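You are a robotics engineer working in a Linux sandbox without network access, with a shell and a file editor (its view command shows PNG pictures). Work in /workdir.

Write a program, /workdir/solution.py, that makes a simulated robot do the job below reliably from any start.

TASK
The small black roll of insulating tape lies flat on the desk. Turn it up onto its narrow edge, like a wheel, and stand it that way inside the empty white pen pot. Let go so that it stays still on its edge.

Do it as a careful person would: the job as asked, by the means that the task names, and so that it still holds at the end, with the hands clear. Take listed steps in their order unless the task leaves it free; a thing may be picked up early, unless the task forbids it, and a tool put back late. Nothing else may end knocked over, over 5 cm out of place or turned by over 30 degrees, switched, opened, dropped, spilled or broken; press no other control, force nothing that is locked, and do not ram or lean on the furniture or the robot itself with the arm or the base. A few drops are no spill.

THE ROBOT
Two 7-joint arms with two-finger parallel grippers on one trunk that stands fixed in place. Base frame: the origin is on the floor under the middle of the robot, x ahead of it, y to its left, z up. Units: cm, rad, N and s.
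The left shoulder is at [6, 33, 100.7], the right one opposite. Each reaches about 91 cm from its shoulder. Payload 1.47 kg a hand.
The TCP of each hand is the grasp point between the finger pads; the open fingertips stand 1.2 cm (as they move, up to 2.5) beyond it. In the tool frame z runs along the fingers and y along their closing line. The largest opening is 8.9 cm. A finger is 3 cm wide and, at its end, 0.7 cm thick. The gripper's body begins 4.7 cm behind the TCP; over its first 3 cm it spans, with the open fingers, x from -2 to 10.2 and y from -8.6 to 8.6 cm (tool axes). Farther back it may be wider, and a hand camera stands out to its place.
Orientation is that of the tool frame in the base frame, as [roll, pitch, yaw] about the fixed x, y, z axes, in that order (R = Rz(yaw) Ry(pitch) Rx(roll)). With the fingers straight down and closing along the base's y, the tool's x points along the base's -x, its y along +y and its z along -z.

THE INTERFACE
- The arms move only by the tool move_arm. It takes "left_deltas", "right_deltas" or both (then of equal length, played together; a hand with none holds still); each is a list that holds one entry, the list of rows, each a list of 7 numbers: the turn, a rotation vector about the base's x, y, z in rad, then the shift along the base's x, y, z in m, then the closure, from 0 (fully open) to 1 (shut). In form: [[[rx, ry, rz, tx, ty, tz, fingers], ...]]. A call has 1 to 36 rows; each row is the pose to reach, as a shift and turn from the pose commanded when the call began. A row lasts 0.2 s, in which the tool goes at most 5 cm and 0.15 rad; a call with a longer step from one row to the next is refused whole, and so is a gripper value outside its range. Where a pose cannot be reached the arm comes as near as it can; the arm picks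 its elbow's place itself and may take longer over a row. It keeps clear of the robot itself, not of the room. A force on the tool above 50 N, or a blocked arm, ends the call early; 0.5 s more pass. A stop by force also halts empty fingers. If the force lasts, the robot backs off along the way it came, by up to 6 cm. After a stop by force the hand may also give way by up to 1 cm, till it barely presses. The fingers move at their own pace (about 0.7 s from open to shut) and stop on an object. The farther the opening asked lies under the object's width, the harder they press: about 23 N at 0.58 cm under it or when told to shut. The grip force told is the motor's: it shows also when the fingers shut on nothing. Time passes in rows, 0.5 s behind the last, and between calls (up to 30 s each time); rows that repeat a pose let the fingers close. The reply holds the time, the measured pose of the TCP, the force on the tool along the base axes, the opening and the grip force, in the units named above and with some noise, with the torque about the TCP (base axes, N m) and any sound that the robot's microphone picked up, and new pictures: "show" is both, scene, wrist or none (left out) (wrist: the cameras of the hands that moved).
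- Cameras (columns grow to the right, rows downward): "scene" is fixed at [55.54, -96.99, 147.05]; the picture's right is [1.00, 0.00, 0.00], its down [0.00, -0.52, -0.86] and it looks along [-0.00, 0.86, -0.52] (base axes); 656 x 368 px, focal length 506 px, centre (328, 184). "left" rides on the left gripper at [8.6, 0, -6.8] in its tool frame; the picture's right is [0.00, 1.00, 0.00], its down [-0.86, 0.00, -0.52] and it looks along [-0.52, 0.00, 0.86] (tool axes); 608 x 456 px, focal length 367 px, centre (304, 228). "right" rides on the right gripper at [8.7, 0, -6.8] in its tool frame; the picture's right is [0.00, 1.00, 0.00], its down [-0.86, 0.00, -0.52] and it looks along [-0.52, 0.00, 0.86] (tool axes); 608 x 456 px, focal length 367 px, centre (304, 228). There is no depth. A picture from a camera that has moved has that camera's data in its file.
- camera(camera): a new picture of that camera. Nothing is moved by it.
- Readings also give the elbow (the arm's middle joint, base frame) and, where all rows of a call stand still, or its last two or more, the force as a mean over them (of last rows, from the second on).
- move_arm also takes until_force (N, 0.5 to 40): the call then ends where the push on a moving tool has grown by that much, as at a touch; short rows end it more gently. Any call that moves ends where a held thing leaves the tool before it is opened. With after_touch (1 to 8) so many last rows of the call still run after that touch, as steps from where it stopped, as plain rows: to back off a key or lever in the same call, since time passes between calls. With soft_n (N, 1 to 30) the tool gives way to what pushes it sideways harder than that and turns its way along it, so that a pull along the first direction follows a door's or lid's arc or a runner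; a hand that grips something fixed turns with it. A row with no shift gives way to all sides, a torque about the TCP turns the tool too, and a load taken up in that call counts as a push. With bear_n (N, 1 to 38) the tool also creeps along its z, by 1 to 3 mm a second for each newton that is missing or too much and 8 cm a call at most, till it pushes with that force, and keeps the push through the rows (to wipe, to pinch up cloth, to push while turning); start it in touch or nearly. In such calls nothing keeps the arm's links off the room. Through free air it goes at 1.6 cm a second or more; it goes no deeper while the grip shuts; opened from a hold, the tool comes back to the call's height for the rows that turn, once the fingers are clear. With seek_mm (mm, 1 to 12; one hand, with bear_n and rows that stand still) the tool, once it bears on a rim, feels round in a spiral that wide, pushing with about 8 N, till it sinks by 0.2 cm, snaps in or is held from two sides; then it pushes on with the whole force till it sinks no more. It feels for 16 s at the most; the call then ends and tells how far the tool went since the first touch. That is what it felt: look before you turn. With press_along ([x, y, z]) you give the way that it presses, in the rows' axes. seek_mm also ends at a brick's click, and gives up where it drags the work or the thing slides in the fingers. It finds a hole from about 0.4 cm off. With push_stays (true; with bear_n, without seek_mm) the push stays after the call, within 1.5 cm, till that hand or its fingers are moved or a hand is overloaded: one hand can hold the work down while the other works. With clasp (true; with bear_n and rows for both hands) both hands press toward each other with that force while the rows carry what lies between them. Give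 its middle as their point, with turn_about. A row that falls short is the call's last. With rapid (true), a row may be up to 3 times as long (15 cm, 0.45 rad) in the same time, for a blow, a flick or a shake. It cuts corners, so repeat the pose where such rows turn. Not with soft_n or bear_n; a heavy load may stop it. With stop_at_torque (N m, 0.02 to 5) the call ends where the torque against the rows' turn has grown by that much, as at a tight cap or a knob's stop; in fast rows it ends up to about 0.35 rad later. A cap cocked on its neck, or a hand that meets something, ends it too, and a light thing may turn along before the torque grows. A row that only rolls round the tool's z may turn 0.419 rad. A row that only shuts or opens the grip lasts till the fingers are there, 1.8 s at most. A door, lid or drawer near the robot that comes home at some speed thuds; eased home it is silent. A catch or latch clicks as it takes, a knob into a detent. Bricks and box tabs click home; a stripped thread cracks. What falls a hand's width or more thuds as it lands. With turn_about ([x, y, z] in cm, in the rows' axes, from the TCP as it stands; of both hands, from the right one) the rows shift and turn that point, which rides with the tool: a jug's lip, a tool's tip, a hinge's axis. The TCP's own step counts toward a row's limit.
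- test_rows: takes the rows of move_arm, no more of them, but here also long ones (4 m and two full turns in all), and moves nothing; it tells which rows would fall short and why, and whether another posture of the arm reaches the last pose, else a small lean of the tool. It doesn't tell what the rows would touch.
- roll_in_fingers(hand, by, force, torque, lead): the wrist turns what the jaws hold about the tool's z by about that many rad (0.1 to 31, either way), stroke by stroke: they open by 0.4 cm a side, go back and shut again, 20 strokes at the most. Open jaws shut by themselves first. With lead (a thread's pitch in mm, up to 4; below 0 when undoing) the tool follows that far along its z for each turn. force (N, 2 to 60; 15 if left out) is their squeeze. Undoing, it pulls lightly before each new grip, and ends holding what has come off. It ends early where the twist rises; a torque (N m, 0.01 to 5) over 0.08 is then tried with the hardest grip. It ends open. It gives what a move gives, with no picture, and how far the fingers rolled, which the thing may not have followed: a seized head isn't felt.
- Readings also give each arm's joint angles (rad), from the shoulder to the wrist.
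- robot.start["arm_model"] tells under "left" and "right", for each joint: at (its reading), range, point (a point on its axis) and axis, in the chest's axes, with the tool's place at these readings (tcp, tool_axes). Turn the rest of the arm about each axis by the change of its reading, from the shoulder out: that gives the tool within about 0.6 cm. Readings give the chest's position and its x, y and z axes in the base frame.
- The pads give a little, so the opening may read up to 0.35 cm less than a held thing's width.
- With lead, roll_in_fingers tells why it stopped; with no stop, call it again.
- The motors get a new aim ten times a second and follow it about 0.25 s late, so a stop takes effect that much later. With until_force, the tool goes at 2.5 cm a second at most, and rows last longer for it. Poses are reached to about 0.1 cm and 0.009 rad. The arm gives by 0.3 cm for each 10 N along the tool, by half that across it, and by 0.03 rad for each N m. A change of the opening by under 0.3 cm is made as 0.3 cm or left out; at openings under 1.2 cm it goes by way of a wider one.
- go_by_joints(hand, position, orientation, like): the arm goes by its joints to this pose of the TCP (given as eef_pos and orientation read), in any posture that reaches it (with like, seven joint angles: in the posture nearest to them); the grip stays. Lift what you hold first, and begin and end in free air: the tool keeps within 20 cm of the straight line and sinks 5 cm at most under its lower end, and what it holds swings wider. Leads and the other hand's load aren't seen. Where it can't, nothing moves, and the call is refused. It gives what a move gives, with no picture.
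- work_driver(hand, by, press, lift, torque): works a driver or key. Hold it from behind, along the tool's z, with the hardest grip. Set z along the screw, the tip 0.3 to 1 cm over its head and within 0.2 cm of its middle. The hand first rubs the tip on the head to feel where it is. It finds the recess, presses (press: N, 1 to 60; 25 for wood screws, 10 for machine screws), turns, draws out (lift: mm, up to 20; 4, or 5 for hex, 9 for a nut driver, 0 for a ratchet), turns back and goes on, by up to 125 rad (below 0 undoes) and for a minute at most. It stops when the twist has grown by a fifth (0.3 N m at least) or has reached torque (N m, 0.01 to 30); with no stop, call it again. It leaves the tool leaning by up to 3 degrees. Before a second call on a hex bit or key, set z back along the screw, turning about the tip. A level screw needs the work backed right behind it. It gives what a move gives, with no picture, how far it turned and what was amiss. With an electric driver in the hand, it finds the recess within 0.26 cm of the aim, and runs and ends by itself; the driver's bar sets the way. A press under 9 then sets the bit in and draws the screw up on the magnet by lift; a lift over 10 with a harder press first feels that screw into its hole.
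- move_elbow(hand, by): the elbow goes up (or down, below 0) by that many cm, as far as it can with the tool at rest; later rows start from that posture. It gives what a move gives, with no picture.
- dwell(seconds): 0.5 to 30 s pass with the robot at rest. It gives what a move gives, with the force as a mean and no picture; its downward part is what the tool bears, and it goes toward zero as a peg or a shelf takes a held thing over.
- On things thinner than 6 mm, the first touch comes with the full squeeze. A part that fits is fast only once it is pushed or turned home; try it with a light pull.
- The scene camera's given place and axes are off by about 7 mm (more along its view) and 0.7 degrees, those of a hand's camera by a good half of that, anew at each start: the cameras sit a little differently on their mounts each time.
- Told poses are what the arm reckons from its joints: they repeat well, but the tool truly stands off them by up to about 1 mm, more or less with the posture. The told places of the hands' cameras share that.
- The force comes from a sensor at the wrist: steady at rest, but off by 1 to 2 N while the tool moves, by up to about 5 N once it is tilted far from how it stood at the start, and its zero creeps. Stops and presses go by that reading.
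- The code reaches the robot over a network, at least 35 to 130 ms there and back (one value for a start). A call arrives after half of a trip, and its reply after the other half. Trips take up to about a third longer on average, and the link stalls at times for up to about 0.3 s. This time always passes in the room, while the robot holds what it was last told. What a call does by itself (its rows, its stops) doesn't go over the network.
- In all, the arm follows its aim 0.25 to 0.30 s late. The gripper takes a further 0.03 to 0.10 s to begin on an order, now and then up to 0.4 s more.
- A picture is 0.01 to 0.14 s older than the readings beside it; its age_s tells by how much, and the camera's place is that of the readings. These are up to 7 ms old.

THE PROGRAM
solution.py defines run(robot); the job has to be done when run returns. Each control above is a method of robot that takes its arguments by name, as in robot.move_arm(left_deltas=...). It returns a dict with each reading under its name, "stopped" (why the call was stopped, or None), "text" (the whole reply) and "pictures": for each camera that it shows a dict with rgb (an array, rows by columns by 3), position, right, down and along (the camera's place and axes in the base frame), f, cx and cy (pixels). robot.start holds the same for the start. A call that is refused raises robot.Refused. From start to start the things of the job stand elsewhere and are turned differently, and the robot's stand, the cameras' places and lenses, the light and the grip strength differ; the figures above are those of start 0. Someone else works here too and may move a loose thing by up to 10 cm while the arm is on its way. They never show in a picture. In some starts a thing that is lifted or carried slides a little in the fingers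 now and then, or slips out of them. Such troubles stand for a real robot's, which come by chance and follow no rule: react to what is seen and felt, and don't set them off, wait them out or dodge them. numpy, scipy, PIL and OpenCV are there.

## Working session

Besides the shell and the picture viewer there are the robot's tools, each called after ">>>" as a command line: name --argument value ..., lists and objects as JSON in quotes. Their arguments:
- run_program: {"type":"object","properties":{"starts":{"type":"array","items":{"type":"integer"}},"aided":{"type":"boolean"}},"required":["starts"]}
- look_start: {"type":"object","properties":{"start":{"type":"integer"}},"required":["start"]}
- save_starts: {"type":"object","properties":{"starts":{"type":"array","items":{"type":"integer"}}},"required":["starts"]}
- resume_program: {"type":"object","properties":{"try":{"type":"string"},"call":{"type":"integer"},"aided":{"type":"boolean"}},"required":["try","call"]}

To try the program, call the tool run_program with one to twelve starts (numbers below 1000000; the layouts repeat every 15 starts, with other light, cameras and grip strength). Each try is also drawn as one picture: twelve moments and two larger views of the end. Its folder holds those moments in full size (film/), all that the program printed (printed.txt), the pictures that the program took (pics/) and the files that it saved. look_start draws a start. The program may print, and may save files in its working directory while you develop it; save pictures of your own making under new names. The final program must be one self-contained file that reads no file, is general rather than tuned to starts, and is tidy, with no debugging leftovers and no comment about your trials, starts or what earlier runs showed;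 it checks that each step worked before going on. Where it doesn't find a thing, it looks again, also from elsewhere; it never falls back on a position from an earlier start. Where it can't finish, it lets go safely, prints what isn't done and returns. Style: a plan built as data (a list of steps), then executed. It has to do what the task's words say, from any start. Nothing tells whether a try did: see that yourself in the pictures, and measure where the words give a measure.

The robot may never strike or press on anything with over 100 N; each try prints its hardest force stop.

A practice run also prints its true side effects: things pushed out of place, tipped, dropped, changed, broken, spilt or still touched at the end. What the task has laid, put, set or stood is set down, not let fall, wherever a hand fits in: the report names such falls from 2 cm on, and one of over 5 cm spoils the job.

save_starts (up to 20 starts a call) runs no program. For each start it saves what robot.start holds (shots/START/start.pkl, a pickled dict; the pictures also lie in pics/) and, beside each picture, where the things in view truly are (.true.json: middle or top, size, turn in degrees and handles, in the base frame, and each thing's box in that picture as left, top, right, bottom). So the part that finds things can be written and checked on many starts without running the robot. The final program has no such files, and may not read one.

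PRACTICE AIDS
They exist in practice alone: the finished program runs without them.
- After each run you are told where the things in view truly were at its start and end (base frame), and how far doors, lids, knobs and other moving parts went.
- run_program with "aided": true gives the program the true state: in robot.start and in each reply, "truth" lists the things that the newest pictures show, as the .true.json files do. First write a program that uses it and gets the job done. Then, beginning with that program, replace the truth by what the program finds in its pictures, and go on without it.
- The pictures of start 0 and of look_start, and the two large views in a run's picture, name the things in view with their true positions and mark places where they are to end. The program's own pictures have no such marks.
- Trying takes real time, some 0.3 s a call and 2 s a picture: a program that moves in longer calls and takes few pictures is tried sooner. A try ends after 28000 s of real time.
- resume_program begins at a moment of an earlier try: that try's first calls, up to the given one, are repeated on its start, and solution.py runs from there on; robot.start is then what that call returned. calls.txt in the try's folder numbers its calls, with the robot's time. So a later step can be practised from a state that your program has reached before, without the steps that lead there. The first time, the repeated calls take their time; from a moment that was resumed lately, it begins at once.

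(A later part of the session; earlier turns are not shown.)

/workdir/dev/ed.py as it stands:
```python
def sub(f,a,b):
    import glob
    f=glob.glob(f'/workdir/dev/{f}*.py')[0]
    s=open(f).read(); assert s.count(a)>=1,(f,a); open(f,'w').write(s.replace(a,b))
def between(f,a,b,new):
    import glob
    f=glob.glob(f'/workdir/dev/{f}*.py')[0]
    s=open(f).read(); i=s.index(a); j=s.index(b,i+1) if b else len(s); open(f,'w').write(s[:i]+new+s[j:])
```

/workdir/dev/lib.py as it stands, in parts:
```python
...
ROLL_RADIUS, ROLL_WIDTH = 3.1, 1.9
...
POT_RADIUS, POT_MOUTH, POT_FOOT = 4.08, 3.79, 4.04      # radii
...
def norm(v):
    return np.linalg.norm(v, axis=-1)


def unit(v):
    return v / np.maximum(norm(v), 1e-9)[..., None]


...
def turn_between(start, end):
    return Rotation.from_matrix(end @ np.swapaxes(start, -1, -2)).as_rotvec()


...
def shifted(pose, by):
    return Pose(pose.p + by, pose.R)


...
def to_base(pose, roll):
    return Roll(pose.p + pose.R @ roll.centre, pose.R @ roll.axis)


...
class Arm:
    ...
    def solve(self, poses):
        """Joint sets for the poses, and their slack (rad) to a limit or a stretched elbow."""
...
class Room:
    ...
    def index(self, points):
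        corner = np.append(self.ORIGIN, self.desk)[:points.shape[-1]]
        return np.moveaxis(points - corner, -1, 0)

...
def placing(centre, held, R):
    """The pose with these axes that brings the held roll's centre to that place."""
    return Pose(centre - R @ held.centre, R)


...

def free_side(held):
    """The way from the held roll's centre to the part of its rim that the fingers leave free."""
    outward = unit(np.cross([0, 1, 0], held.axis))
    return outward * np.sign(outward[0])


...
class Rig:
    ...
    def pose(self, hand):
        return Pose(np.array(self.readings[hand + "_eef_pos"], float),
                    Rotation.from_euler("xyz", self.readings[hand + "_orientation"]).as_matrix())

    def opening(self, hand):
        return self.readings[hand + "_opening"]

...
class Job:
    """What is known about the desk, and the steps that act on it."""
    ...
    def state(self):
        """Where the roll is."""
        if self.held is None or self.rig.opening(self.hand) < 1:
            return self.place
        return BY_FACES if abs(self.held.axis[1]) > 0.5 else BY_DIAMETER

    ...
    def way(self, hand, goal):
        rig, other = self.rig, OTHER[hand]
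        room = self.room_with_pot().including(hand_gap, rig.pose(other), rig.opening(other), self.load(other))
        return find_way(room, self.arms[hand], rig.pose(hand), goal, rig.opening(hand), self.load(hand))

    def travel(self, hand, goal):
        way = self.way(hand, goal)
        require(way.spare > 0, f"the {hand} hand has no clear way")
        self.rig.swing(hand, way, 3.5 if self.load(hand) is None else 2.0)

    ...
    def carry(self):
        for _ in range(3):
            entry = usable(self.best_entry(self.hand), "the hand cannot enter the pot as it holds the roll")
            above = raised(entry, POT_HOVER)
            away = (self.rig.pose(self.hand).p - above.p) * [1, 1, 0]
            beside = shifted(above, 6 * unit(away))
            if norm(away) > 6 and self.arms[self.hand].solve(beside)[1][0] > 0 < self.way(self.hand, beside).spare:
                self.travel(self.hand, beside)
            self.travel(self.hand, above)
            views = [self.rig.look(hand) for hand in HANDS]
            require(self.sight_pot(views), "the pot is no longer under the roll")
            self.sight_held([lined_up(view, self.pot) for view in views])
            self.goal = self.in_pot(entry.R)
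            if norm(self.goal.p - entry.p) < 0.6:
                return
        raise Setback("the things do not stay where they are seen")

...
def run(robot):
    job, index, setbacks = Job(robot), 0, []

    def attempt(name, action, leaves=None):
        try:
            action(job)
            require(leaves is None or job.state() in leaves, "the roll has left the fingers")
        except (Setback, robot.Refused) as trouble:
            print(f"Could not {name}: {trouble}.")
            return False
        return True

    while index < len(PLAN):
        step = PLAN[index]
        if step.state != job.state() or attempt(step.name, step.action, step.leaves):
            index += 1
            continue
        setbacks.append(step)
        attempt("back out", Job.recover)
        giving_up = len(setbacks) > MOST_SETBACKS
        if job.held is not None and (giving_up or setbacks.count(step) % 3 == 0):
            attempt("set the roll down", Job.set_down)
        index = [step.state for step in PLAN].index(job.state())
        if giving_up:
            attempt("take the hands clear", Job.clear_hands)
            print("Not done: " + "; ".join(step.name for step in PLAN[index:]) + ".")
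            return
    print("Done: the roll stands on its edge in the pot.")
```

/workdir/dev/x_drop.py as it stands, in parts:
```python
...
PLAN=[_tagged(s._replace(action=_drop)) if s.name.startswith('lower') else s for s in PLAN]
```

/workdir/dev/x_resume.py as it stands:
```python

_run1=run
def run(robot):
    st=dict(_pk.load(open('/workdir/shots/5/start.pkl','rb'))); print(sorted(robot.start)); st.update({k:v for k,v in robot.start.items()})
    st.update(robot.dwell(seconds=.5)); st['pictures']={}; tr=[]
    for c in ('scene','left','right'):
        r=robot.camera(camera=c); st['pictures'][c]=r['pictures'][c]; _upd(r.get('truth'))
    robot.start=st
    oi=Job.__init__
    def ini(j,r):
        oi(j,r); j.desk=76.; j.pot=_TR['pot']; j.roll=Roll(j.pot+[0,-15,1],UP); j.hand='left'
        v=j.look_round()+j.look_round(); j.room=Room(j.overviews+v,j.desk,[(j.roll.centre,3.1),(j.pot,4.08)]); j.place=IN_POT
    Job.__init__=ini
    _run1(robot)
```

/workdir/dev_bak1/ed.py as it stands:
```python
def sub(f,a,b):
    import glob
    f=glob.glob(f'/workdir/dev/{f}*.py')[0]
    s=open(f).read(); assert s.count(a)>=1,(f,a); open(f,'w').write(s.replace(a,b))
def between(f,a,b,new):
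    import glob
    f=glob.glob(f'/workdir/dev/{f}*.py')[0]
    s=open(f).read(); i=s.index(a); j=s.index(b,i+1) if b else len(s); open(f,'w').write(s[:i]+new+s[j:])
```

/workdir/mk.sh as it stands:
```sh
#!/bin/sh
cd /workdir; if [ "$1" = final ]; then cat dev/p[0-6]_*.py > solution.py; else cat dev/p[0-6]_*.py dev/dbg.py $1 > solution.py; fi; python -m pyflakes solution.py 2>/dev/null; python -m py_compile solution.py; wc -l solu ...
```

>>> run_program --starts '[25,29,22]' --aided true

```text
start 25: the program ran to its end; ended at 435 s after 249 calls; force stops 0; side effects: none; picture: runs/018_start25/film.png
truly, at the start (base frame, cm): insulating tape middle [63.9, -10.8, 76.9], turned -39.0 degrees; pen pot top [77.7, 12.8, 76.4], turned 127.0 degrees; pen pot middle [77.7, 12.8, 80.9], turned 127.0 degrees
truly, at the end (base frame, cm): pen pot top [77.7, 12.8, 76.4], turned 127.0 degrees; pen pot middle [77.7, 12.8, 80.9], turned 127.0 degrees; fineliner pen middle [87.1, 13.2, 84.7], turned 143.0 degrees; grey laptop lid middle [92.1, -25.6, 83.5], turned to -0.0 degrees (shut 0.0, open 100.0); fineliner pen middle [88.6, 14.3, 85.0], turned 107.0 degrees; fineliner pen middle [86.6, 11.4, 84.4], turned 179.0 degrees; grey laptop middle [93.8, -25.7, 82.7], turned -92.0 degrees; headset middle [93.1, 32.9, 78.1], turned -80.0 degrees; fineliner pen middle [87.1, 9.7, 84.1], turned -145.0 degrees; fineliner pen middle [90.4, 14.1, 84.1], turned 71.0 degrees; fineliner pen middle [88.5, 8.5, 85.0], turned -109.0 degrees; fineliner pen middle [91.9, 13.1, 84.4], turned 35.0 degrees; laptop stand middle [92.8, -25.6, 80.9], turned -92.0 degrees; keyboard star key middle [89.7, 46.4, 77.8], slid to -0.0 (shut 0.0, open 0.2); fineliner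 pen middle [92.5, 11.3, 84.7], turned -1.0 degrees; fineliner pen middle [90.3, 8.6, 84.1], turned -73.0 degrees
truly, parts that move: grey laptop lid turns from 0 (shut) to 100 (open) degrees: -0 at the start, -0 to -0 on the way, -0 at the end; keyboard number pad three key slides from 0 (shut) to 2 (open) mm: -0 at the start, -0 to -0 on the way, -0 at the end; keyboard number pad zero key slides from 0 (shut) to 2 (open) mm: -0 at the start, -0 to -0 on the way, -0 at the end; keyboard number pad six key slides from 0 (shut) to 2 (open) mm: -0 at the start, -0 to -0 on the way, -0 at the end; keyboard plus key slides from 0 (shut) to 2 (open) mm: -0 at the start, -0 to -0 on the way, -0 at the end; keyboard number pad nine key slides from 0 (shut) to 2 (open) mm: -0 at the start, -0 to -0 on the way, -0 at the end; keyboard number pad two key slides from 0 (shut) to 2 (open) mm: -0 at the start, -0 to -0 on the way, -0 at the end; keyboard number pad one key slides from 0 (shut) to 2 (open) mm: -0 at the start, -0 to -0 on the way, -0 at the end
Could not lower the roll to the pot's floor: the left hand fell short of its pose.
Could not bring the roll upright over the pot: the left hand has no clear way.
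Could not bring the roll upright over the pot: the left hand has no clear way.
Could not bring the roll upright over the pot: the left hand has no clear way.
Could not set the roll down: the left hand was stopped: stopped in row 8 (left hand): the held thing left the tool; the commanded pose is now the measured one.
Could not find the roll and the pot: the roll has left the fingers.
Could not bring the roll upright over the pot: the roll does not show between the fingers.
Could not bring the roll upright over the pot: the roll does not show between the fingers.
Could not bring the roll upright over the pot: the roll does not show between the fingers.
Could not bring the roll upright over the pot: the left hand was stopped: stopped in row 6 (left hand): the held thing left the tool; the commanded pose is now the measured one.
Could not see that the roll stands still on its edge: the roll is not in the pot.
Could not find the roll and the pot: the pictures do not show both.
Could not see that the roll stands still on its edge: the roll is not in the pot.
Could not find the roll and the pot: the pictures do not show both.
Not done: see that the roll stands still on its edge; take the hands clear.

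start 29: the program ran to its end; ended at 106 s after 63 calls; force stops 0; side effects: none; picture: runs/018_start29/film.png
truly, at the start (base frame, cm): insulating tape middle [63.5, -17.9, 76.9], turned -167.0 degrees; pen pot top [62.6, 8.5, 76.4], turned -10.0 degrees; pen pot middle [62.6, 8.5, 80.9], turned -10.0 degrees
truly, at the end (base frame, cm): insulating tape middle [62.8, 8.0, 79.5], turned 162.0 degrees; pen pot middle [62.6, 8.5, 80.9], turned -10.0 degrees; fineliner pen middle [87.1, 3.2, 84.7], turned 143.0 degrees; fineliner pen middle [86.6, 1.4, 84.4], turned 179.0 degrees; fineliner pen middle [88.6, 4.3, 85.0], turned 107.0 degrees; grey laptop lid middle [92.1, -35.6, 83.5], turned to -0.0 degrees (shut 0.0, open 100.0); fineliner pen middle [87.1, -0.3, 84.1], turned -145.0 degrees
truly, parts that move: grey laptop lid turns from 0 (shut) to 100 (open) degrees: -0 at the start, -0 to -0 on the way, -0 at the end; keyboard number pad three key slides from 0 (shut) to 2 (open) mm: -0 at the start, -0 to -0 on the way, -0 at the end; keyboard plus key slides from 0 (shut) to 2 (open) mm: -0 at the start, -0 to -0 on the way, -0 at the end; keyboard number pad zero key slides from 0 (shut) to 2 (open) mm: -0 at the start, -0 to -0 on the way, -0 at the end; keyboard number pad two key slides from 0 (shut) to 2 (open) mm: -0 at the start, -0 to -0 on the way, -0 at the end; keyboard forward arrow key slides from 0 (shut) to 2 (open) mm: -0 at the start, -0 to -0 on the way, -0 at the end; keyboard number pad six key slides from 0 (shut) to 2 (open) mm: -0 at the start, -0 to -0 on the way, -0 at the end; keyboard number pad one key slides from 0 (shut) to 2 (open) mm: -0 at the start, -0 to -0 on the way, -0 at the end
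Could not lower the roll to the pot's floor: practice drop.
Done: the roll stands on its edge in the pot.

start 22: the program ran to its end; ended at 126 s after 71 calls; force stops 0; side effects: none; picture: runs/018_start22/film.png
truly, at the start (base frame, cm): insulating tape middle [66.1, -0.3, 76.9], turned 174.0 degrees; pen pot top [76.7, -10.9, 76.4], turned -166.0 degrees; fineliner pen middle [82.1, 3.2, 84.7], turned 143.0 degrees; fineliner pen middle [81.6, 1.4, 84.4], turned 179.0 degrees; fineliner pen middle [83.6, 4.3, 85.0], turned 107.0 degrees; fineliner pen middle [82.1, -0.3, 84.1], turned -145.0 degrees
truly, at the end (base frame, cm): insulating tape middle [76.5, -10.9, 79.4], turned -170.0 degrees; pen pot top [76.7, -10.9, 76.4], turned -166.0 degrees; fineliner pen middle [82.1, 3.2, 84.7], turned 143.0 degrees; grey laptop lid middle [87.1, -35.6, 83.5], turned to -0.0 degrees (shut 0.0, open 100.0); fineliner pen middle [83.6, 4.3, 85.0], turned 107.0 degrees; fineliner pen middle [81.6, 1.4, 84.4], turned 179.0 degrees; grey laptop middle [88.8, -35.7, 82.7], turned -92.0 degrees; fineliner pen middle [85.4, 4.1, 84.1], turned 71.0 degrees; pen pot middle [76.7, -10.9, 80.9], turned -166.0 degrees; keyboard number pad three key middle [79.0, 36.3, 77.8], slid to -0.0 (shut 0.0, open 0.2); fineliner pen middle [82.1, -0.3, 84.1], turned -145.0 degrees; headset middle [88.1, 22.9, 78.1], turned -80.0 degrees; keyboard number pad zero key middle [77.1, 39.1, 77.8], slid to -0.0 (shut 0.0, open 0.2); keyboard number pad two key middle [79.0, 38.2, 77.8], slid to -0.0 (shut 0.0, open 0.2); keyboard number pad six key middle [80.9, 36.4, 77.8], slid to -0.0 (shut 0.0, open 0.2); fineliner pen middle [83.5, -1.5, 85.0], turned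 -109.0 degrees
truly, parts that move: grey laptop lid turns from 0 (shut) to 100 (open) degrees: -0 at the start, -0 to -0 on the way, -0 at the end; keyboard number pad three key slides from 0 (shut) to 2 (open) mm: -0 at the start, -0 to -0 on the way, -0 at the end; keyboard number pad zero key slides from 0 (shut) to 2 (open) mm: -0 at the start, -0 to -0 on the way, -0 at the end; keyboard number pad two key slides from 0 (shut) to 2 (open) mm: -0 at the start, -0 to -0 on the way, -0 at the end; keyboard number pad six key slides from 0 (shut) to 2 (open) mm: -0 at the start, -0 to -0 on the way, -0 at the end
Could not lower the roll to the pot's floor: the right hand fell short of its pose.
Done: the roll stands on its edge in the pot.
```

```bash
cd /workdir; n=$(grep -n "fell short" runs/018_start25/moves.txt | head -1 | cut -d: -f1); sed -n "$((n-3)),\$p" runs/018_start25/moves.txt | grep -v -E "find_mount|choose_entry|choose_watch|survey [lr] t|make_way [lr]|choose_look|clear_hands" | sed -E 's/F \[[^]]*\] //; s/cpu .*//' | cut -c1-190 | head -100
```

```text
  * held ERR(tool) [0.11 0.06 0.02] tilt 89.9 91
STEP lower the roll to the pot's floor left
    lower l t 71.2 [79.18 15.85 93.47] err [-0.27 -0.47  0.42] 0.146 w 1.92 q [-0.1, 1.3, 0.2, 0.4, 0.8, 1.4, -0.4] el 105 [77.7 12.7 90.3] 43 ['left hand out of reach, approached as far as 
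FAIL Setback('the left hand fell short of its pose')
STEP make way and look at the pot left
  * find_way spare 11.0 top 102.3 
  * find_pot [18] [77.75 12.8  76.1 ] ERR [0.05 0.   0.1 ] 
STEP bring the roll upright over the pot left
  * find_way spare -0.2 top 99.6 
FAIL Setback('the left hand has no clear way')
STEP make way and look at the pot left
  * find_way spare 11.0 top 96.5 
  * find_pot [19] [77.73 12.8  76.12] ERR [ 0.03 -0.    0.12] 
STEP bring the roll upright over the pot left
  * find_way spare -0.2 top 99.7 
FAIL Setback('the left hand has no clear way')
STEP make way and look at the pot left
  * find_way spare 11.0 top 96.5 
  * find_pot [20] [77.74 12.79 76.14] ERR [ 0.04 -0.01  0.14] 
STEP bring the roll upright over the pot left
  * find_way spare -0.2 top 99.7 
FAIL Setback('the left hand has no clear way')
  * choose_set_down 11.2 [69.5  -5.33 83.93] head -30 lean 15 
  * find_way spare 9.1 top 108.5 
    carry r t 90.2 [ 67.96 -14.35 102.65] err [-0.04 -0.07 -0.01] 0.008 w 8.88 q [-0.5, 0.4, 0.6, 1.8, 1.3, 0.8, -2.1] el 126 [77.7 12.6 90.3] 43 
    carry r t 92.3 [ 70.47 -23.47 108.49] err [-0.02  0.06 -0.03] 0.005 w 8.88 q [-0.5, 0.6, 0.5, 1.4, 0.9, 1.3, -1.8] el 123 [77.7 12.6 90.3] 43 
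  * find_way spare 1.5 top 93.6 
    carry l t 95.7 [73.51 -1.71 92.26] err [0.03 0.   0.08] 0.006 w 1.92 q [0.1, 0.9, 0.3, 1.1, 0.8, 1.0, -0.5] el 114 [72.  -4.9 89.1] 42 
    carry l t 98.3 [67.68 -6.08 89.14] err [ 0.01 -0.   -0.08] 0.003 w 1.92 q [0.3, 0.8, 0.1, 1.2, 0.5, 0.9, -0.3] el 117 [66.1 -7.7 85. ] 62 
    carry l t 100.7 [69.47 -5.36 91.02] err [-0.03 -0.03  0.09] 0.008 w 0.0 q [0.6, 0.8, -0.1, 1.0, 0.1, 1.0, -0.0] el 116 [70.6 -2.4 78.4] 30 ['stopped in row 8 (left hand): the held thing 
STEP find the roll and the pot left
  * find_way spare 5.0 top 104.0 
  * find_way spare 7.7 top 108.5 
  * find_way spare 7.7 top 108.5 
  * find_way spare 5.0 top 104.0 
  * find_way spare 8.6 top 104.1 
  * find_way spare 7.7 top 104.0 
  * find_way spare 8.6 top 104.1 
  * find_way spare 7.7 top 104.0 
  * find_roll [21, 22, 23, 24] [70.98 -1.53 77.15] [-0. -0.  1.] ERR [-0.02 -0.03  0.25] 
  * find_pot [21, 22, 23, 24] [77.71 12.78 76.05] ERR [ 0.01 -0.02  0.05] 
STEP make way and look at the pot left
  * find_way spare 8.3 top 104.0 
  * find_pot [25] [77.75 12.84 76.12] ERR [0.05 0.04 0.12] 
STEP bring the roll upright over the pot left
  * find_way spare 1.4 top 104.1 
  * find_way spare 1.4 top 104.1 
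    carry l t 146.7 [66.18 14.   98.97] err [ 0.04 -0.01  0.  ] 0.006 w 8.83 q [0.1, 0.2, 0.3, 1.9, -0.6, 0.6, 0.8] el 128 [71.  -1.5 76.9] 0 
    carry l t 148.8 [72.07 13.41 95.64] err [-0.06  0.04 -0.02] 0.006 w 8.83 q [-0.0, 0.6, 0.4, 1.4, -0.3, 0.9, 0.3] el 123 [71.  -1.5 76.9] 0 
  * find_way spare 1.1 top 95.7 
    carry l t 150.8 [78.11 12.74 95.59] err [ 0.02 -0.   -0.07] 0.006 w 8.83 q [0.1, 0.8, 0.4, 1.0, -0.3, 1.1, 0.2] el 116 [71.  -1.5 76.9] 0 
  * find_pot [26, 27] [77.71 12.73 76.03] ERR [ 0.01 -0.07  0.03] 
  * find_pot [26] [77.69 12.7  75.99] ERR [-0.01 -0.1  -0.01] 
  * find_pot [27] [77.76 12.84 76.11] ERR [0.06 0.04 0.11] 
  * find_held ('None', [[26, 27]]) 
FAIL Setback('the roll does not show between the fingers')
STEP make way and look at the pot left
  * find_way spare 10.5 top 96.3 
  * find_pot [28] [77.75 12.84 76.1 ] ERR [0.05 0.04 0.1 ] 
STEP bring the roll upright over the pot left
  * find_way spare 1.1 top 95.7 
    carry l t 156.9 [78.1  12.73 95.67] err [ 0.   -0.01  0.03] 0.007 w 8.83 q [0.1, 0.8, 0.4, 1.0, -0.4, 1.1, 0.2] el 116 [71.  -1.5 76.9] 0 
  * find_pot [29, 30] [77.71 12.74 76.03] ERR [ 0.01 -0.06  0.03] 
  * find_pot [29] [77.69 12.71 75.99] ERR [-0.01 -0.09 -0.01] 
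  * find_pot [30] [77.74 12.84 76.1 ] ERR [0.04 0.04 0.1 ] 
  * find_held ('None', [[29, 30]]) 
FAIL Setback('the roll does not show between the fingers')
STEP make way and look at the pot left
  * find_way spare 10.5 top 96.3 
  * find_pot [31] [77.74 12.81 76.1 ] ERR [0.04 0.01 0.1 ] 
STEP bring the roll upright over the pot left
  * find_way spare 1.1 top 95.7 
    carry l t 163.2 [78.09 12.7  95.65] err [ 0.01 -0.01  0.01] 0.007 w 8.83 q [0.1, 0.8, 0.4, 1.0, -0.4, 1.1, 0.3] el 116 [71.  -1.5 76.9] 0 
  * find_pot [32, 33] [77.72 12.73 76.03] ERR [ 0.02 -0.07  0.03] 
  * find_pot [32] [77.71 12.71 76.  ] ERR [ 0.01 -0.09 -0.  ] 
  * find_pot [33] [77.74 12.8  76.1 ] ERR [0.04 0.   0.1 ] 
  * find_held ('None', [[32, 33]]) 
FAIL Setback('the roll does not show between the fingers')
  * choose_set_down 11.2 [69.5  -5.33 83.78] head -30 lean 15 
  * find_way spare 9.5 top 108.4 
    carry r t 167.9 [ 67.9  -14.32 102.56] err [-0.06 -0.01  0.03] 0.007 w 8.88 q [-0.5, 0.4, 0.6, 1.8, 1.3, 0.9, -2.1] el 126 [71.  -1.5 76.9] 0 
    carry r t 170.0 [ 70.49 -23.5  108.36] err [-0.    0.04 -0.01] 0.004 w 8.88 q [-0.5, 0.6, 0.5, 1.4, 0.9, 1.3, -1.8] el 123 [71.  -1.5 76.9] 0 
  * find_way spare 1.0 top 95.7 
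    carry l t 173.8 [69.47 -5.34 90.76] err [-0.03 -0.01 -0.02] 0.004 w 8.83 q [0.3, 0.9, 0.4, 1.0, -0.4, 1.0, 0.2] el 116 [71.  -1.5 76.9] 0 
    carry l t 180.8 [69.51 -5.34 82.2 ] err [ 0.01 -0.01 -0.08] 0.005 w 8.83 q [0.3, 1.0, 0.4, 1.1, -0.4, 0.8, 0.2] el 113 [71.  -1.5 76.9] 0 
    carry l t 181.9 [69.53 -5.34 82.24] err [0.02 0.   0.04] 0.001 w 8.83 q [0.3, 1.0, 0.4, 1.1, -0.4, 0.8, 0.2] el 113 [71.  -1.5 76.9] 0 
    carry l t 184.9 [69.46 -5.33 90.77] err [-0.04  0.   -0.01] 0.006 w 8.83 q [0.3, 0.9, 0.4, 1.0, -0.4, 1.0, 0.2] el 116 [71.  -1.5 76.9] 0 
STEP find the roll and the pot left
  * find_way spare 6.7 top 104.0 
  * find_way spare 5.1 top 108.4 
  * find_way spare 6.7 top 104.0 
  * find_way spare 11.6 top 108.4 
  * find_way spare 13.4 top 104.1 
  * find_way spare 10.3 top 104.0 
  * find_way spare 13.4 top 104.1 
  * find_way spare 10.3 top 104.0 
  * find_roll [34, 35, 36, 37] [71.05 -1.49 77.11] [ 0. -0.  1.] ERR [0.05 0.01 0.21] 
  * find_pot [34, 35, 36, 37] [77.75 12.74 76.04] ERR [ 0.05 -0.06  0.04] 
STEP slide the roll into the open if it is hemmed in left
  * choose_diameter_grasp 7.8 [70.97 -1.18 78.84] head -75 lean 25 
```

View /workdir/runs/018_start25/film.png

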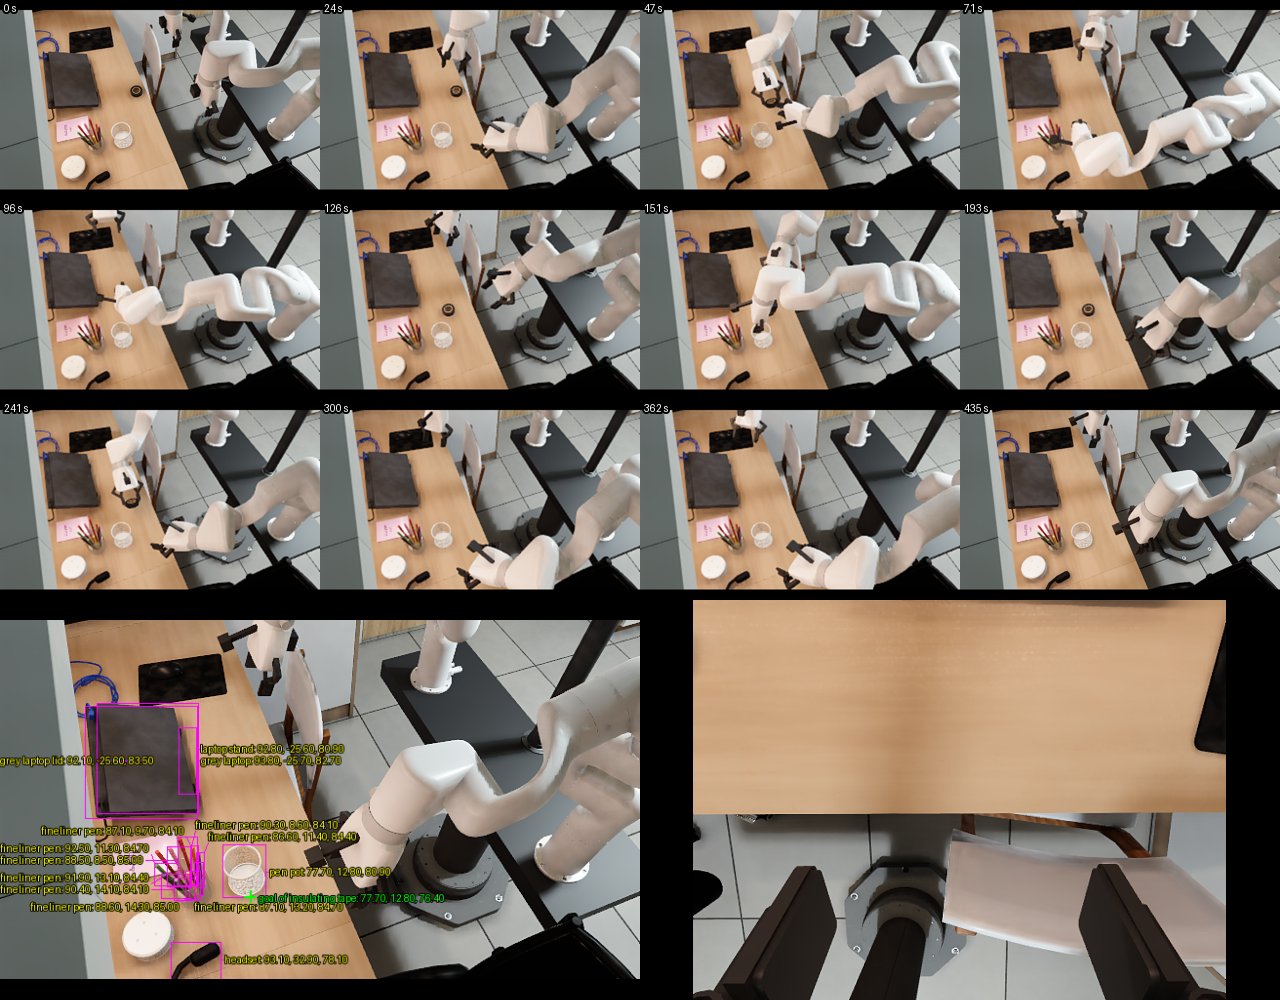

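```bash
cd /workdir; n=$(grep -n "row 6 (left hand): the held" runs/018_start25/moves.txt | head -1 | cut -d: -f1); sed -n "$((n-8)),$((n+12))p" runs/018_start25/moves.txt | sed -E 's/F \[[^]]*\] //; s/cpu .*//' | cut -c1-250; grep -B3 -A1 "held thing left" runs/017_start26/moves.txt | sed -E 's/F \[[^]]*\] //; s/cpu .*//' | cut -c1-200; grep -E "find_roll" runs/017_start26/moves.txt | cut -c1-120
```

```text
STEP bring the roll upright over the pot left
  * choose_entry 8.6 [78.2  12.88 84.59] head -10 lean 18 
  * find_way spare 1.5 top 96.0 
  * find_way spare 1.5 top 96.0 
    carry l t 265.3 [68.18  8.73 90.82] err [-0.07  0.06 -0.02] 0.011 w 1.87 q [-0.2, 0.6, 0.4, 1.7, 1.0, 0.7, -0.6] el 123 [67.2  5.1 87.5] 42 
    carry l t 267.2 [70.59  9.63 93.56] err [ 0.05 -0.01  0.07] 0.007 w 1.87 q [0.1, 0.6, 0.2, 1.4, 0.4, 0.9, -0.2] el 122 [69.3  7.7 89. ] 64 
    carry l t 269.4 [72.61 10.47 95.96] err [-0.07 -0.07  0.  ] 0.007 w 1.87 q [0.4, 0.6, -0.1, 1.3, -0.0, 0.9, 0.2] el 122 [72.2 10.6 90.9] 90 
  * find_way spare 1.1 top 96.0 
    carry l t 270.9 [77.22 12.46 95.96] err [-0.98 -0.42  0.  ] 0.005 w 0.0 q [0.3, 0.8, -0.0, 1.0, -0.0, 1.0, 0.1] el 118 [63.7 -4.8 79.3] 78 ['heard: thud', 'stopped in row 6 (left hand): the held thing left the tool; the commanded pose is now the 
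FAIL Setback('the left hand was stopped: stopped in row 6 (left hand): the held thing left the tool; the commanded pose is now the measured one')
    carry l t 274.3 [77.21 12.44 95.95] err [0. 0. 0.] 0.0 w 1.49 q [0.3, 0.8, -0.0, 1.0, -0.0, 1.0, 0.1] el 118 [ 56.8 -37.9  44.6] 0 
STEP see that the roll stands still on its edge left
    inspect l t 276.1 [77.21 12.44 95.95] err [0. 0. 0.] 0.0 w 8.88 q [0.3, 0.8, -0.0, 1.0, -0.0, 1.0, 0.1] el 118 [ 56.8 -37.9  44.6] 0 
  * choose_look_into -1.1 [74.13 14.25 91.83] head -20 lean 31 
  * find_way spare 4.2 top 96.0 
    inspect l t 278.1 [74.14 14.32 91.86] err [0.01 0.07 0.03] 0.006 w 8.88 q [0.2, 0.5, 0.1, 1.7, 0.1, 0.4, -0.1] el 123 [ 56.8 -37.9  44.6] 0 
  * find_pot [47] [77.69 12.75 75.96] ERR [-0.01 -0.05 -0.04] 
  * dark_patch ('None', []) 
FAIL Setback('the roll is not in the pot')
STEP find the roll and the pot left
  * find_way spare 4.3 top 104.1 
  * choose_entry 9.7 [63.96 16.87 83.72] head -10 lean 0 
  * find_way spare 1.9 top 95.1 
  * find_way spare 1.9 top 95.1 
    carry l t 74.8 [63.26  6.93 93.79] err [-0.03 -0.06 -0.09] 0.022 w 0.0 q [0.4, 0.6, -0.3, 1.4, 0.8, 1.3, -0.2] el 122 [62.8  6.5 77. ] 1 ['heard: thud', 'stopped in row 8 (left hand): the held thi
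FAIL Setback('the left hand was stopped: stopped in row 8 (left hand): the held thing left the tool; the commanded pose is now the measured one')
    carry l t 78.3 [63.26  6.93 93.79] err [0. 0. 0.] 0.0 w 1.48 q [0.4, 0.6, -0.3, 1.4, 0.8, 1.3, -0.2] el 122 [62.8  6.4 76.9] 0 
--
    hand_over l t 165.1 [63.02 -1.26 90.12] err [-0.04  0.02  0.  ] 0.01 w 3.36 q [0.5, 0.6, -0.3, 1.6, 1.4, 1.2, -0.6] el 121 [63. -5. 88.] 30 
    hand_over l t 166.5 [63.03 -1.25 90.12] err [0.01 0.01 0.  ] 0.0 w 1.91 q [0.5, 0.6, -0.3, 1.6, 1.4, 1.2, -0.6] el 121 [63. -5. 88.] 29 
    hand_over r t 168.0 [63.06 -6.7  90.04] err [0. 0. 0.] 0.0 w 8.87 q [-0.1, 0.6, 0.4, 1.7, 1.1, 1.0, -2.1] el 122 [63. -5. 88.] 29 
    hand_over l t 169.8 [63.05  2.71 92.39] err [-0.03 -0.34 -0.24] 0.004 w 0.0 q [0.5, 0.6, -0.3, 1.7, 1.4, 1.2, -0.5] el 122 [63.5  6.1 77. ] 180 ['heard: thud', 'stopped in row 7 (left hand): the h
FAIL Setback('the left hand was stopped: stopped in row 7 (left hand): the held thing left the tool; the commanded pose is now the measured one')
    hand_over l t 173.3 [63.05  2.71 92.39] err [0. 0. 0.] 0.0 w 1.48 q [0.5, 0.6, -0.3, 1.7, 1.4, 1.2, -0.5] el 122 [63.5  6.1 76.9] 180 
  * find_roll [0, 1, 2] [74.58 -7.32 76.92] [-0. -0.  1.] ERR [0.78 0.08 0.02] cpu 0.1
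  * find_roll [3, 4, 5, 6] [73.93 -7.4  76.9 ] [ 0. -0.  1.] ERR [0.13 0.   0.  ] cpu 0.1
  * find_roll [8] [73.9  -7.46 76.91] [-0.  0.  1.] ERR [ 0.1  -0.06  0.01] cpu 0.0
  * find_roll [9] [73.87 -7.49 76.93] [-0. -0.  1.] ERR [ 0.07 -0.09  0.03] cpu 0.0
  * find_roll [16, 17, 18, 19] [62.92  6.41 77.12] [0. 0. 1.] ERR [0.12 0.01 0.22] cpu 0.4
  * find_roll [21] [62.88  6.39 76.88] [ 0. -0.  1.] ERR [ 0.08 -0.01 -0.02] cpu 0.1
  * find_roll [22] [62.91  6.38 76.88] [-0. -0.  1.] ERR [ 0.11 -0.02 -0.02] cpu 0.0
  * find_roll ('None', [[27, 28, 29, 30]]) cpu 1.0
  * find_roll [27, 28, 29, 30, 31, 32] [63.59  6.18 77.08] [ 0. -0.  1.] ERR [0.09 0.08 0.18] cpu 1.6
  * find_roll [34] [63.57  6.1  76.86] [0. 0. 1.] ERR [ 0.07 -0.   -0.04] cpu 0.1
  * find_roll [35] [63.56  6.08 76.88] [ 0. -0.  1.] ERR [ 0.06 -0.02 -0.02] cpu 0.0
```

```bash
cd /workdir/dev && python - <<'E'
from ed import *
sub('p6','''        if self.held is None or self.rig.opening(self.hand) < 1:
''','''        if self.held is None or self.rig.asked[self.hand] > 0 or self.rig.opening(self.hand) < 1:
''')
sub('p6','''            away = (self.rig.pose(self.hand).p - above.p) * [1, 1, 0]
            beside = shifted(above, 6 * unit(away))
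            if norm(away) > 6 and self.arms[self.hand].solve(beside)[1][0] > 0 < self.way(self.hand, beside).spare:
                self.travel(self.hand, beside)
''','''            for beside in beside_pot(self.rig.pose(self.hand), above, self.held):
                if self.arms[self.hand].solve(beside)[1][0] > 0.05 and self.way(self.hand, beside).spare > 0.5:
                    self.travel(self.hand, beside)
                    break
''')
sub('p4','''def free_side(held):''','''def beside_pot(start, above, held):
    """Poses from which the roll crosses the rim face first and still aslant, so that it can't roll off if it falls."""
    roll = to_base(above, held)
    away = (to_base(start, held).centre - roll.centre) * [1, 1, 0]
    centre = roll.centre + (POT_RADIUS + ROLL_WIDTH) * np.sign(away @ roll.axis) * roll.axis
    turns = Rotation.from_rotvec(np.outer([0.35, 0.5, 0.65, 1], turn_between(start.R, above.R))).as_matrix()
    return [placing(centre, held, R @ start.R) for R in turns if norm(away) > POT_RADIUS]


def free_side(held):''')
sub('p6','''            attempt("set the roll down", Job.set_down)
''','''            if not attempt("set the roll down", Job.set_down):
                attempt("back out", Job.recover)
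''')
sub('p6','''            print("Not done: " + "; ".join(step.name for step in PLAN[index:]) + ".")''','''            print("Not done: " + "; ".join(left.name for left in PLAN[min(index, PLAN.index(step)):]) + ".")''')
E
cd .. && ./mk.sh dev/x_resume.py
```

```text
1579 solution.py
```

>>> resume_program --try "014_start20" --call 42 --aided true

```text
start 20: the program ran to its end; ended at 298 s after 116 calls; force stops 0; side effects: none; picture: runs/019_start20/film.png
truly, at the start (base frame, cm): insulating tape middle [59.2, -11.5, 76.9], turned 84.0 degrees; pen pot top [69.3, 14.6, 76.4], turned -3.0 degrees; pen pot middle [69.3, 14.6, 80.9], turned -3.0 degrees; fineliner pen middle [81.6, 11.4, 84.4], turned 179.0 degrees; fineliner pen middle [82.1, 13.2, 84.7], turned 143.0 degrees; fineliner pen middle [82.1, 9.8, 84.1], turned -145.0 degrees; fineliner pen middle [83.6, 14.3, 85.0], turned 107.0 degrees; fineliner pen middle [83.5, 8.6, 85.0], turned -109.0 degrees
truly, at the end (base frame, cm): insulating tape middle [69.5, 14.7, 79.5], turned 30.0 degrees; pen pot middle [69.2, 14.5, 80.9], turned -4.0 degrees; grey laptop lid middle [87.1, -25.6, 83.5], turned to -0.0 degrees (shut 0.0, open 100.0); fineliner pen middle [82.1, 13.2, 84.7], turned 143.0 degrees; fineliner pen middle [83.6, 14.3, 85.0], turned 107.0 degrees; fineliner pen middle [81.6, 11.4, 84.4], turned 179.0 degrees; grey laptop middle [88.8, -25.7, 82.7], turned -92.0 degrees; fineliner pen middle [82.1, 9.8, 84.1], turned -145.0 degrees; fineliner pen middle [83.5, 8.6, 85.0], turned -109.0 degrees; laptop stand middle [87.8, -25.6, 80.9], turned -92.0 degrees; fineliner pen middle [87.5, 11.4, 84.7], turned -1.0 degrees; fineliner pen middle [86.9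, 9.6, 85.0], turned -37.0 degrees; fineliner pen middle [85.3, 8.7, 84.1], turned -73.0 degrees; pen cup middle [84.5, 11.4, 80.7], turned -90.0 degrees; laptop charging plug middle [98.1, -11.2, 88.2], turned -92.0 degrees
truly, parts that move: grey laptop lid turns from 0 (shut) to 100 (open) degrees: -0 at the start, -0 to -0 on the way, -0 at the end; keyboard number pad three key slides from 0 (shut) to 2 (open) mm: -0 at the start, -0 to -0 on the way, -0 at the end; keyboard number pad zero key slides from 0 (shut) to 2 (open) mm: -0 at the start, -0 to -0 on the way, -0 at the end; keyboard pause key slides from 0 (shut) to 2 (open) mm: -0 at the start, -0 to -0 on the way, -0 at the end; keyboard number pad two key slides from 0 (shut) to 2 (open) mm: -0 at the start, -0 to -0 on the way, -0 at the end; keyboard number pad six key slides from 0 (shut) to 2 (open) mm: -0 at the start, -0 to -0 on the way, -0 at the end; keyboard plus key slides from 0 (shut) to 2 (open) mm: -0 at the start, -0 to -0 on the way, -0 at the end; keyboard number pad one key slides from 0 (shut) to 2 (open) mm: -0 at the start, -0 to -0 on the way, -0 at the end
['arm_model', 'chest axes', 'chest position', "left joints allow a turn about the tool's z of", 'left_eef_pos', 'left_elbow', 'left_force', 'left_ft_torque', 'left_gripper_force', 'left_joint angles', 'left_mean force', 'left_opening', 'left_orientation', 'pictures', 'right_eef_pos', 'right_elbow', 'right_force', 'right_ft_torque', 'right_gripper_force', 'right_joint angles', 'right_mean force', 'right_opening', 'right_orientation', 'stopped', 'text', 'time', 'truth']
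Could not see that the roll stands still on its edge: the roll is not on its edge.
Done: the roll stands on its edge in the pot.
```

```bash
cd /workdir; grep -E "choose_pour|take_pot|tip_out|put_pot|carry [lr]|find_roll" runs/019_start20/moves.txt | sed -E 's/cpu .*//; s/q \[[^]]*\] //' | cut -c1-230
```

```text
  * choose_pour 12.0 [69.06 15.04 83.35] head -75 lean 60 | [63.   20.   82.68] [ 0.07  0.89 -0.45] [np.float64(84.1), np.float64(85.0), np.float64(85.2), np.float64(84.7), np.float64(83.5), np.float64(82.4), np.float64(82.3), np.
  * choose_pour 12.3 [69.2  14.02 83.35] head 90 lean 60 | [69.    5.   82.68] [ 0.3  -0.84 -0.45] [np.float64(84.1), np.float64(85.0), np.float64(85.2), np.float64(84.7), np.float64(83.5), np.float64(82.4), np.float64(82.3), np.f
    take_pot l t 103.4 [61.43 24.75 94.57] err [-0.01 -0.01  0.02] 0.002 w 8.89 F [0.7, 0.2, 0.5] el 129 [69.  14.1 77.3] 180 
    take_pot l t 105.5 [58.71 29.99 96.08] err [ 0.01  0.02 -0.03] 0.003 w 8.89 F [1.5, -0.2, 1.6] el 130 [69.  14.1 77.3] 180 
    take_pot r t 106.8 [ 61.2  -11.02 103.99] err [ 0.   -0.01  0.  ] 0.0 w 8.89 F [0.0, 0.5, 0.2] el 130 [69.  14.1 77.3] 180 
    take_pot r t 109.1 [64.34 -2.9  96.88] err [ 0.01  0.02 -0.01] 0.005 w 8.89 F [0.0, 0.6, -0.1] el 127 [69.  14.1 77.3] 180 
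    take_pot r t 111.2 [66.78  3.4  91.37] err [0.02 0.01 0.  ] 0.004 w 8.89 F [0.0, 0.1, 0.0] el 121 [69.  14.1 77.3] 180 
    take_pot r t 113.5 [69.18  9.7  85.88] err [-0.02  0.01  0.03] 0.006 w 8.89 F [0.2, 0.2, 0.1] el 111 [69.  14.1 77.3] 180 
    take_pot r t 115.3 [69.15 10.12 85.58] err [-0.03 -0.   -0.03] 0.009 w 8.89 F [0.1, 0.1, 0.0] el 111 [69.  14.1 77.3] 180 
    take_pot r t 118.4 [69.21 14.01 83.4 ] err [ 0.03 -0.01  0.04] 0.004 w 8.89 F [0.2, 0.3, 0.5] el 107 [69.  14.1 77.3] 180 
    take_pot r t 119.9 [69.22 14.   83.38] err [ 0.01 -0.01 -0.02] 0.001 w 8.01 F [0.6, 0.5, 0.7] el 107 [69.  14.1 77.4] 180 
    tip_out r t 129.9 [69.01  5.02 82.7 ] err [0.01 0.02 0.02] 0.003 w 8.01 F [0.3, 0.6, -0.9] el 112 [73.8 -1.6 76.9] 0 
    tip_out r t 135.0 [68.07  7.55 84.07] err [-0.04  0.03  0.03] 0.004 w 8.01 F [0.2, 0.3, -1.0] el 113 [73.8 -1.6 76.9] 0 
    put_pot_back r t 145.5 [69.16 14.07 84.11] err [-0.02  0.05 -0.05] 0.005 w 7.96 F [-0.1, 0.5, -1.1] el 108 [73.8 -1.6 76.9] 0 
    put_pot_back r t 147.6 [69.14 14.07 83.71] err [-0.04  0.05  0.85] 0.006 w 7.96 F [0.0, 0.0, 0.5] el 108 [73.8 -1.6 76.9] 0 ["stopped in row 7 (right hand): the force on the tool changed by as much as was asked; the commanded 
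    put_pot_back r t 149.0 [69.13 14.07 83.71] err [-0.01  0.    0.  ] 0.009 w 8.89 F [0.1, 0.3, 0.0] el 108 [73.8 -1.6 76.9] 0 
    put_pot_back r t 152.3 [69.19  9.67 85.86] err [ 0.01 -0.02 -0.  ] 0.004 w 8.89 F [0.0, 0.3, 0.0] el 111 [73.8 -1.6 76.9] 0 
  * find_roll [10, 11, 12, 13] [73.92 -1.55 77.23] [-0. -0.  1.] ERR [0.12 0.05 0.33] 
  * find_roll [15] [73.84 -1.53 76.89] [0. 0. 1.] ERR [ 0.04  0.07 -0.01] 
  * find_roll [16] [73.81 -1.54 76.9 ] [-0. -0.  1.] ERR [ 0.01  0.06 -0.  ] 
    carry l t 251.1 [72.88 12.65 94.24] err [-0.03  0.03  0.  ] 0.009 w 1.92 F [1.7, 1.0, 0.0] el 113 [72.4  9.9 90.9] 50 
    carry l t 253.4 [71.09 13.96 94.76] err [ 0.02  0.01 -0.  ] 0.008 w 1.92 F [0.7, 0.6, -0.5] el 114 [70.6 12.6 90.7] 74 
    carry l t 255.7 [69.42 15.13 95.27] err [-0.02  0.01  0.03] 0.002 w 1.87 F [-0.3, 0.3, -0.6] el 118 [69.4 15.1 90.9] 89 
```

View /workdir/runs/019_start20/film.png

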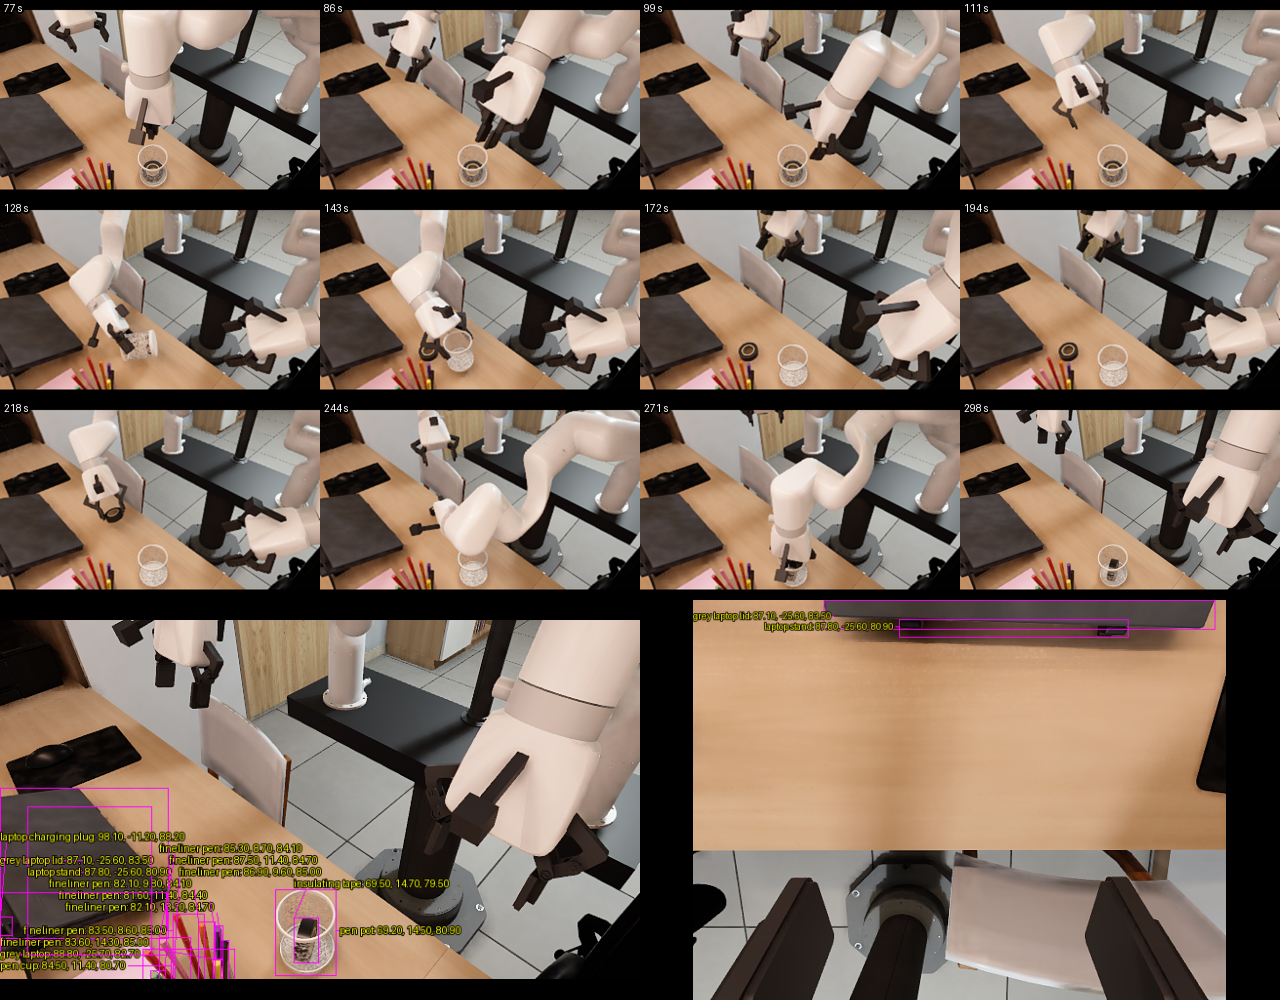

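```bash
cd /workdir && ./mk.sh && rm -rf dev_bak2 && cp -r dev dev_bak2
```

```text
1565 solution.py
```

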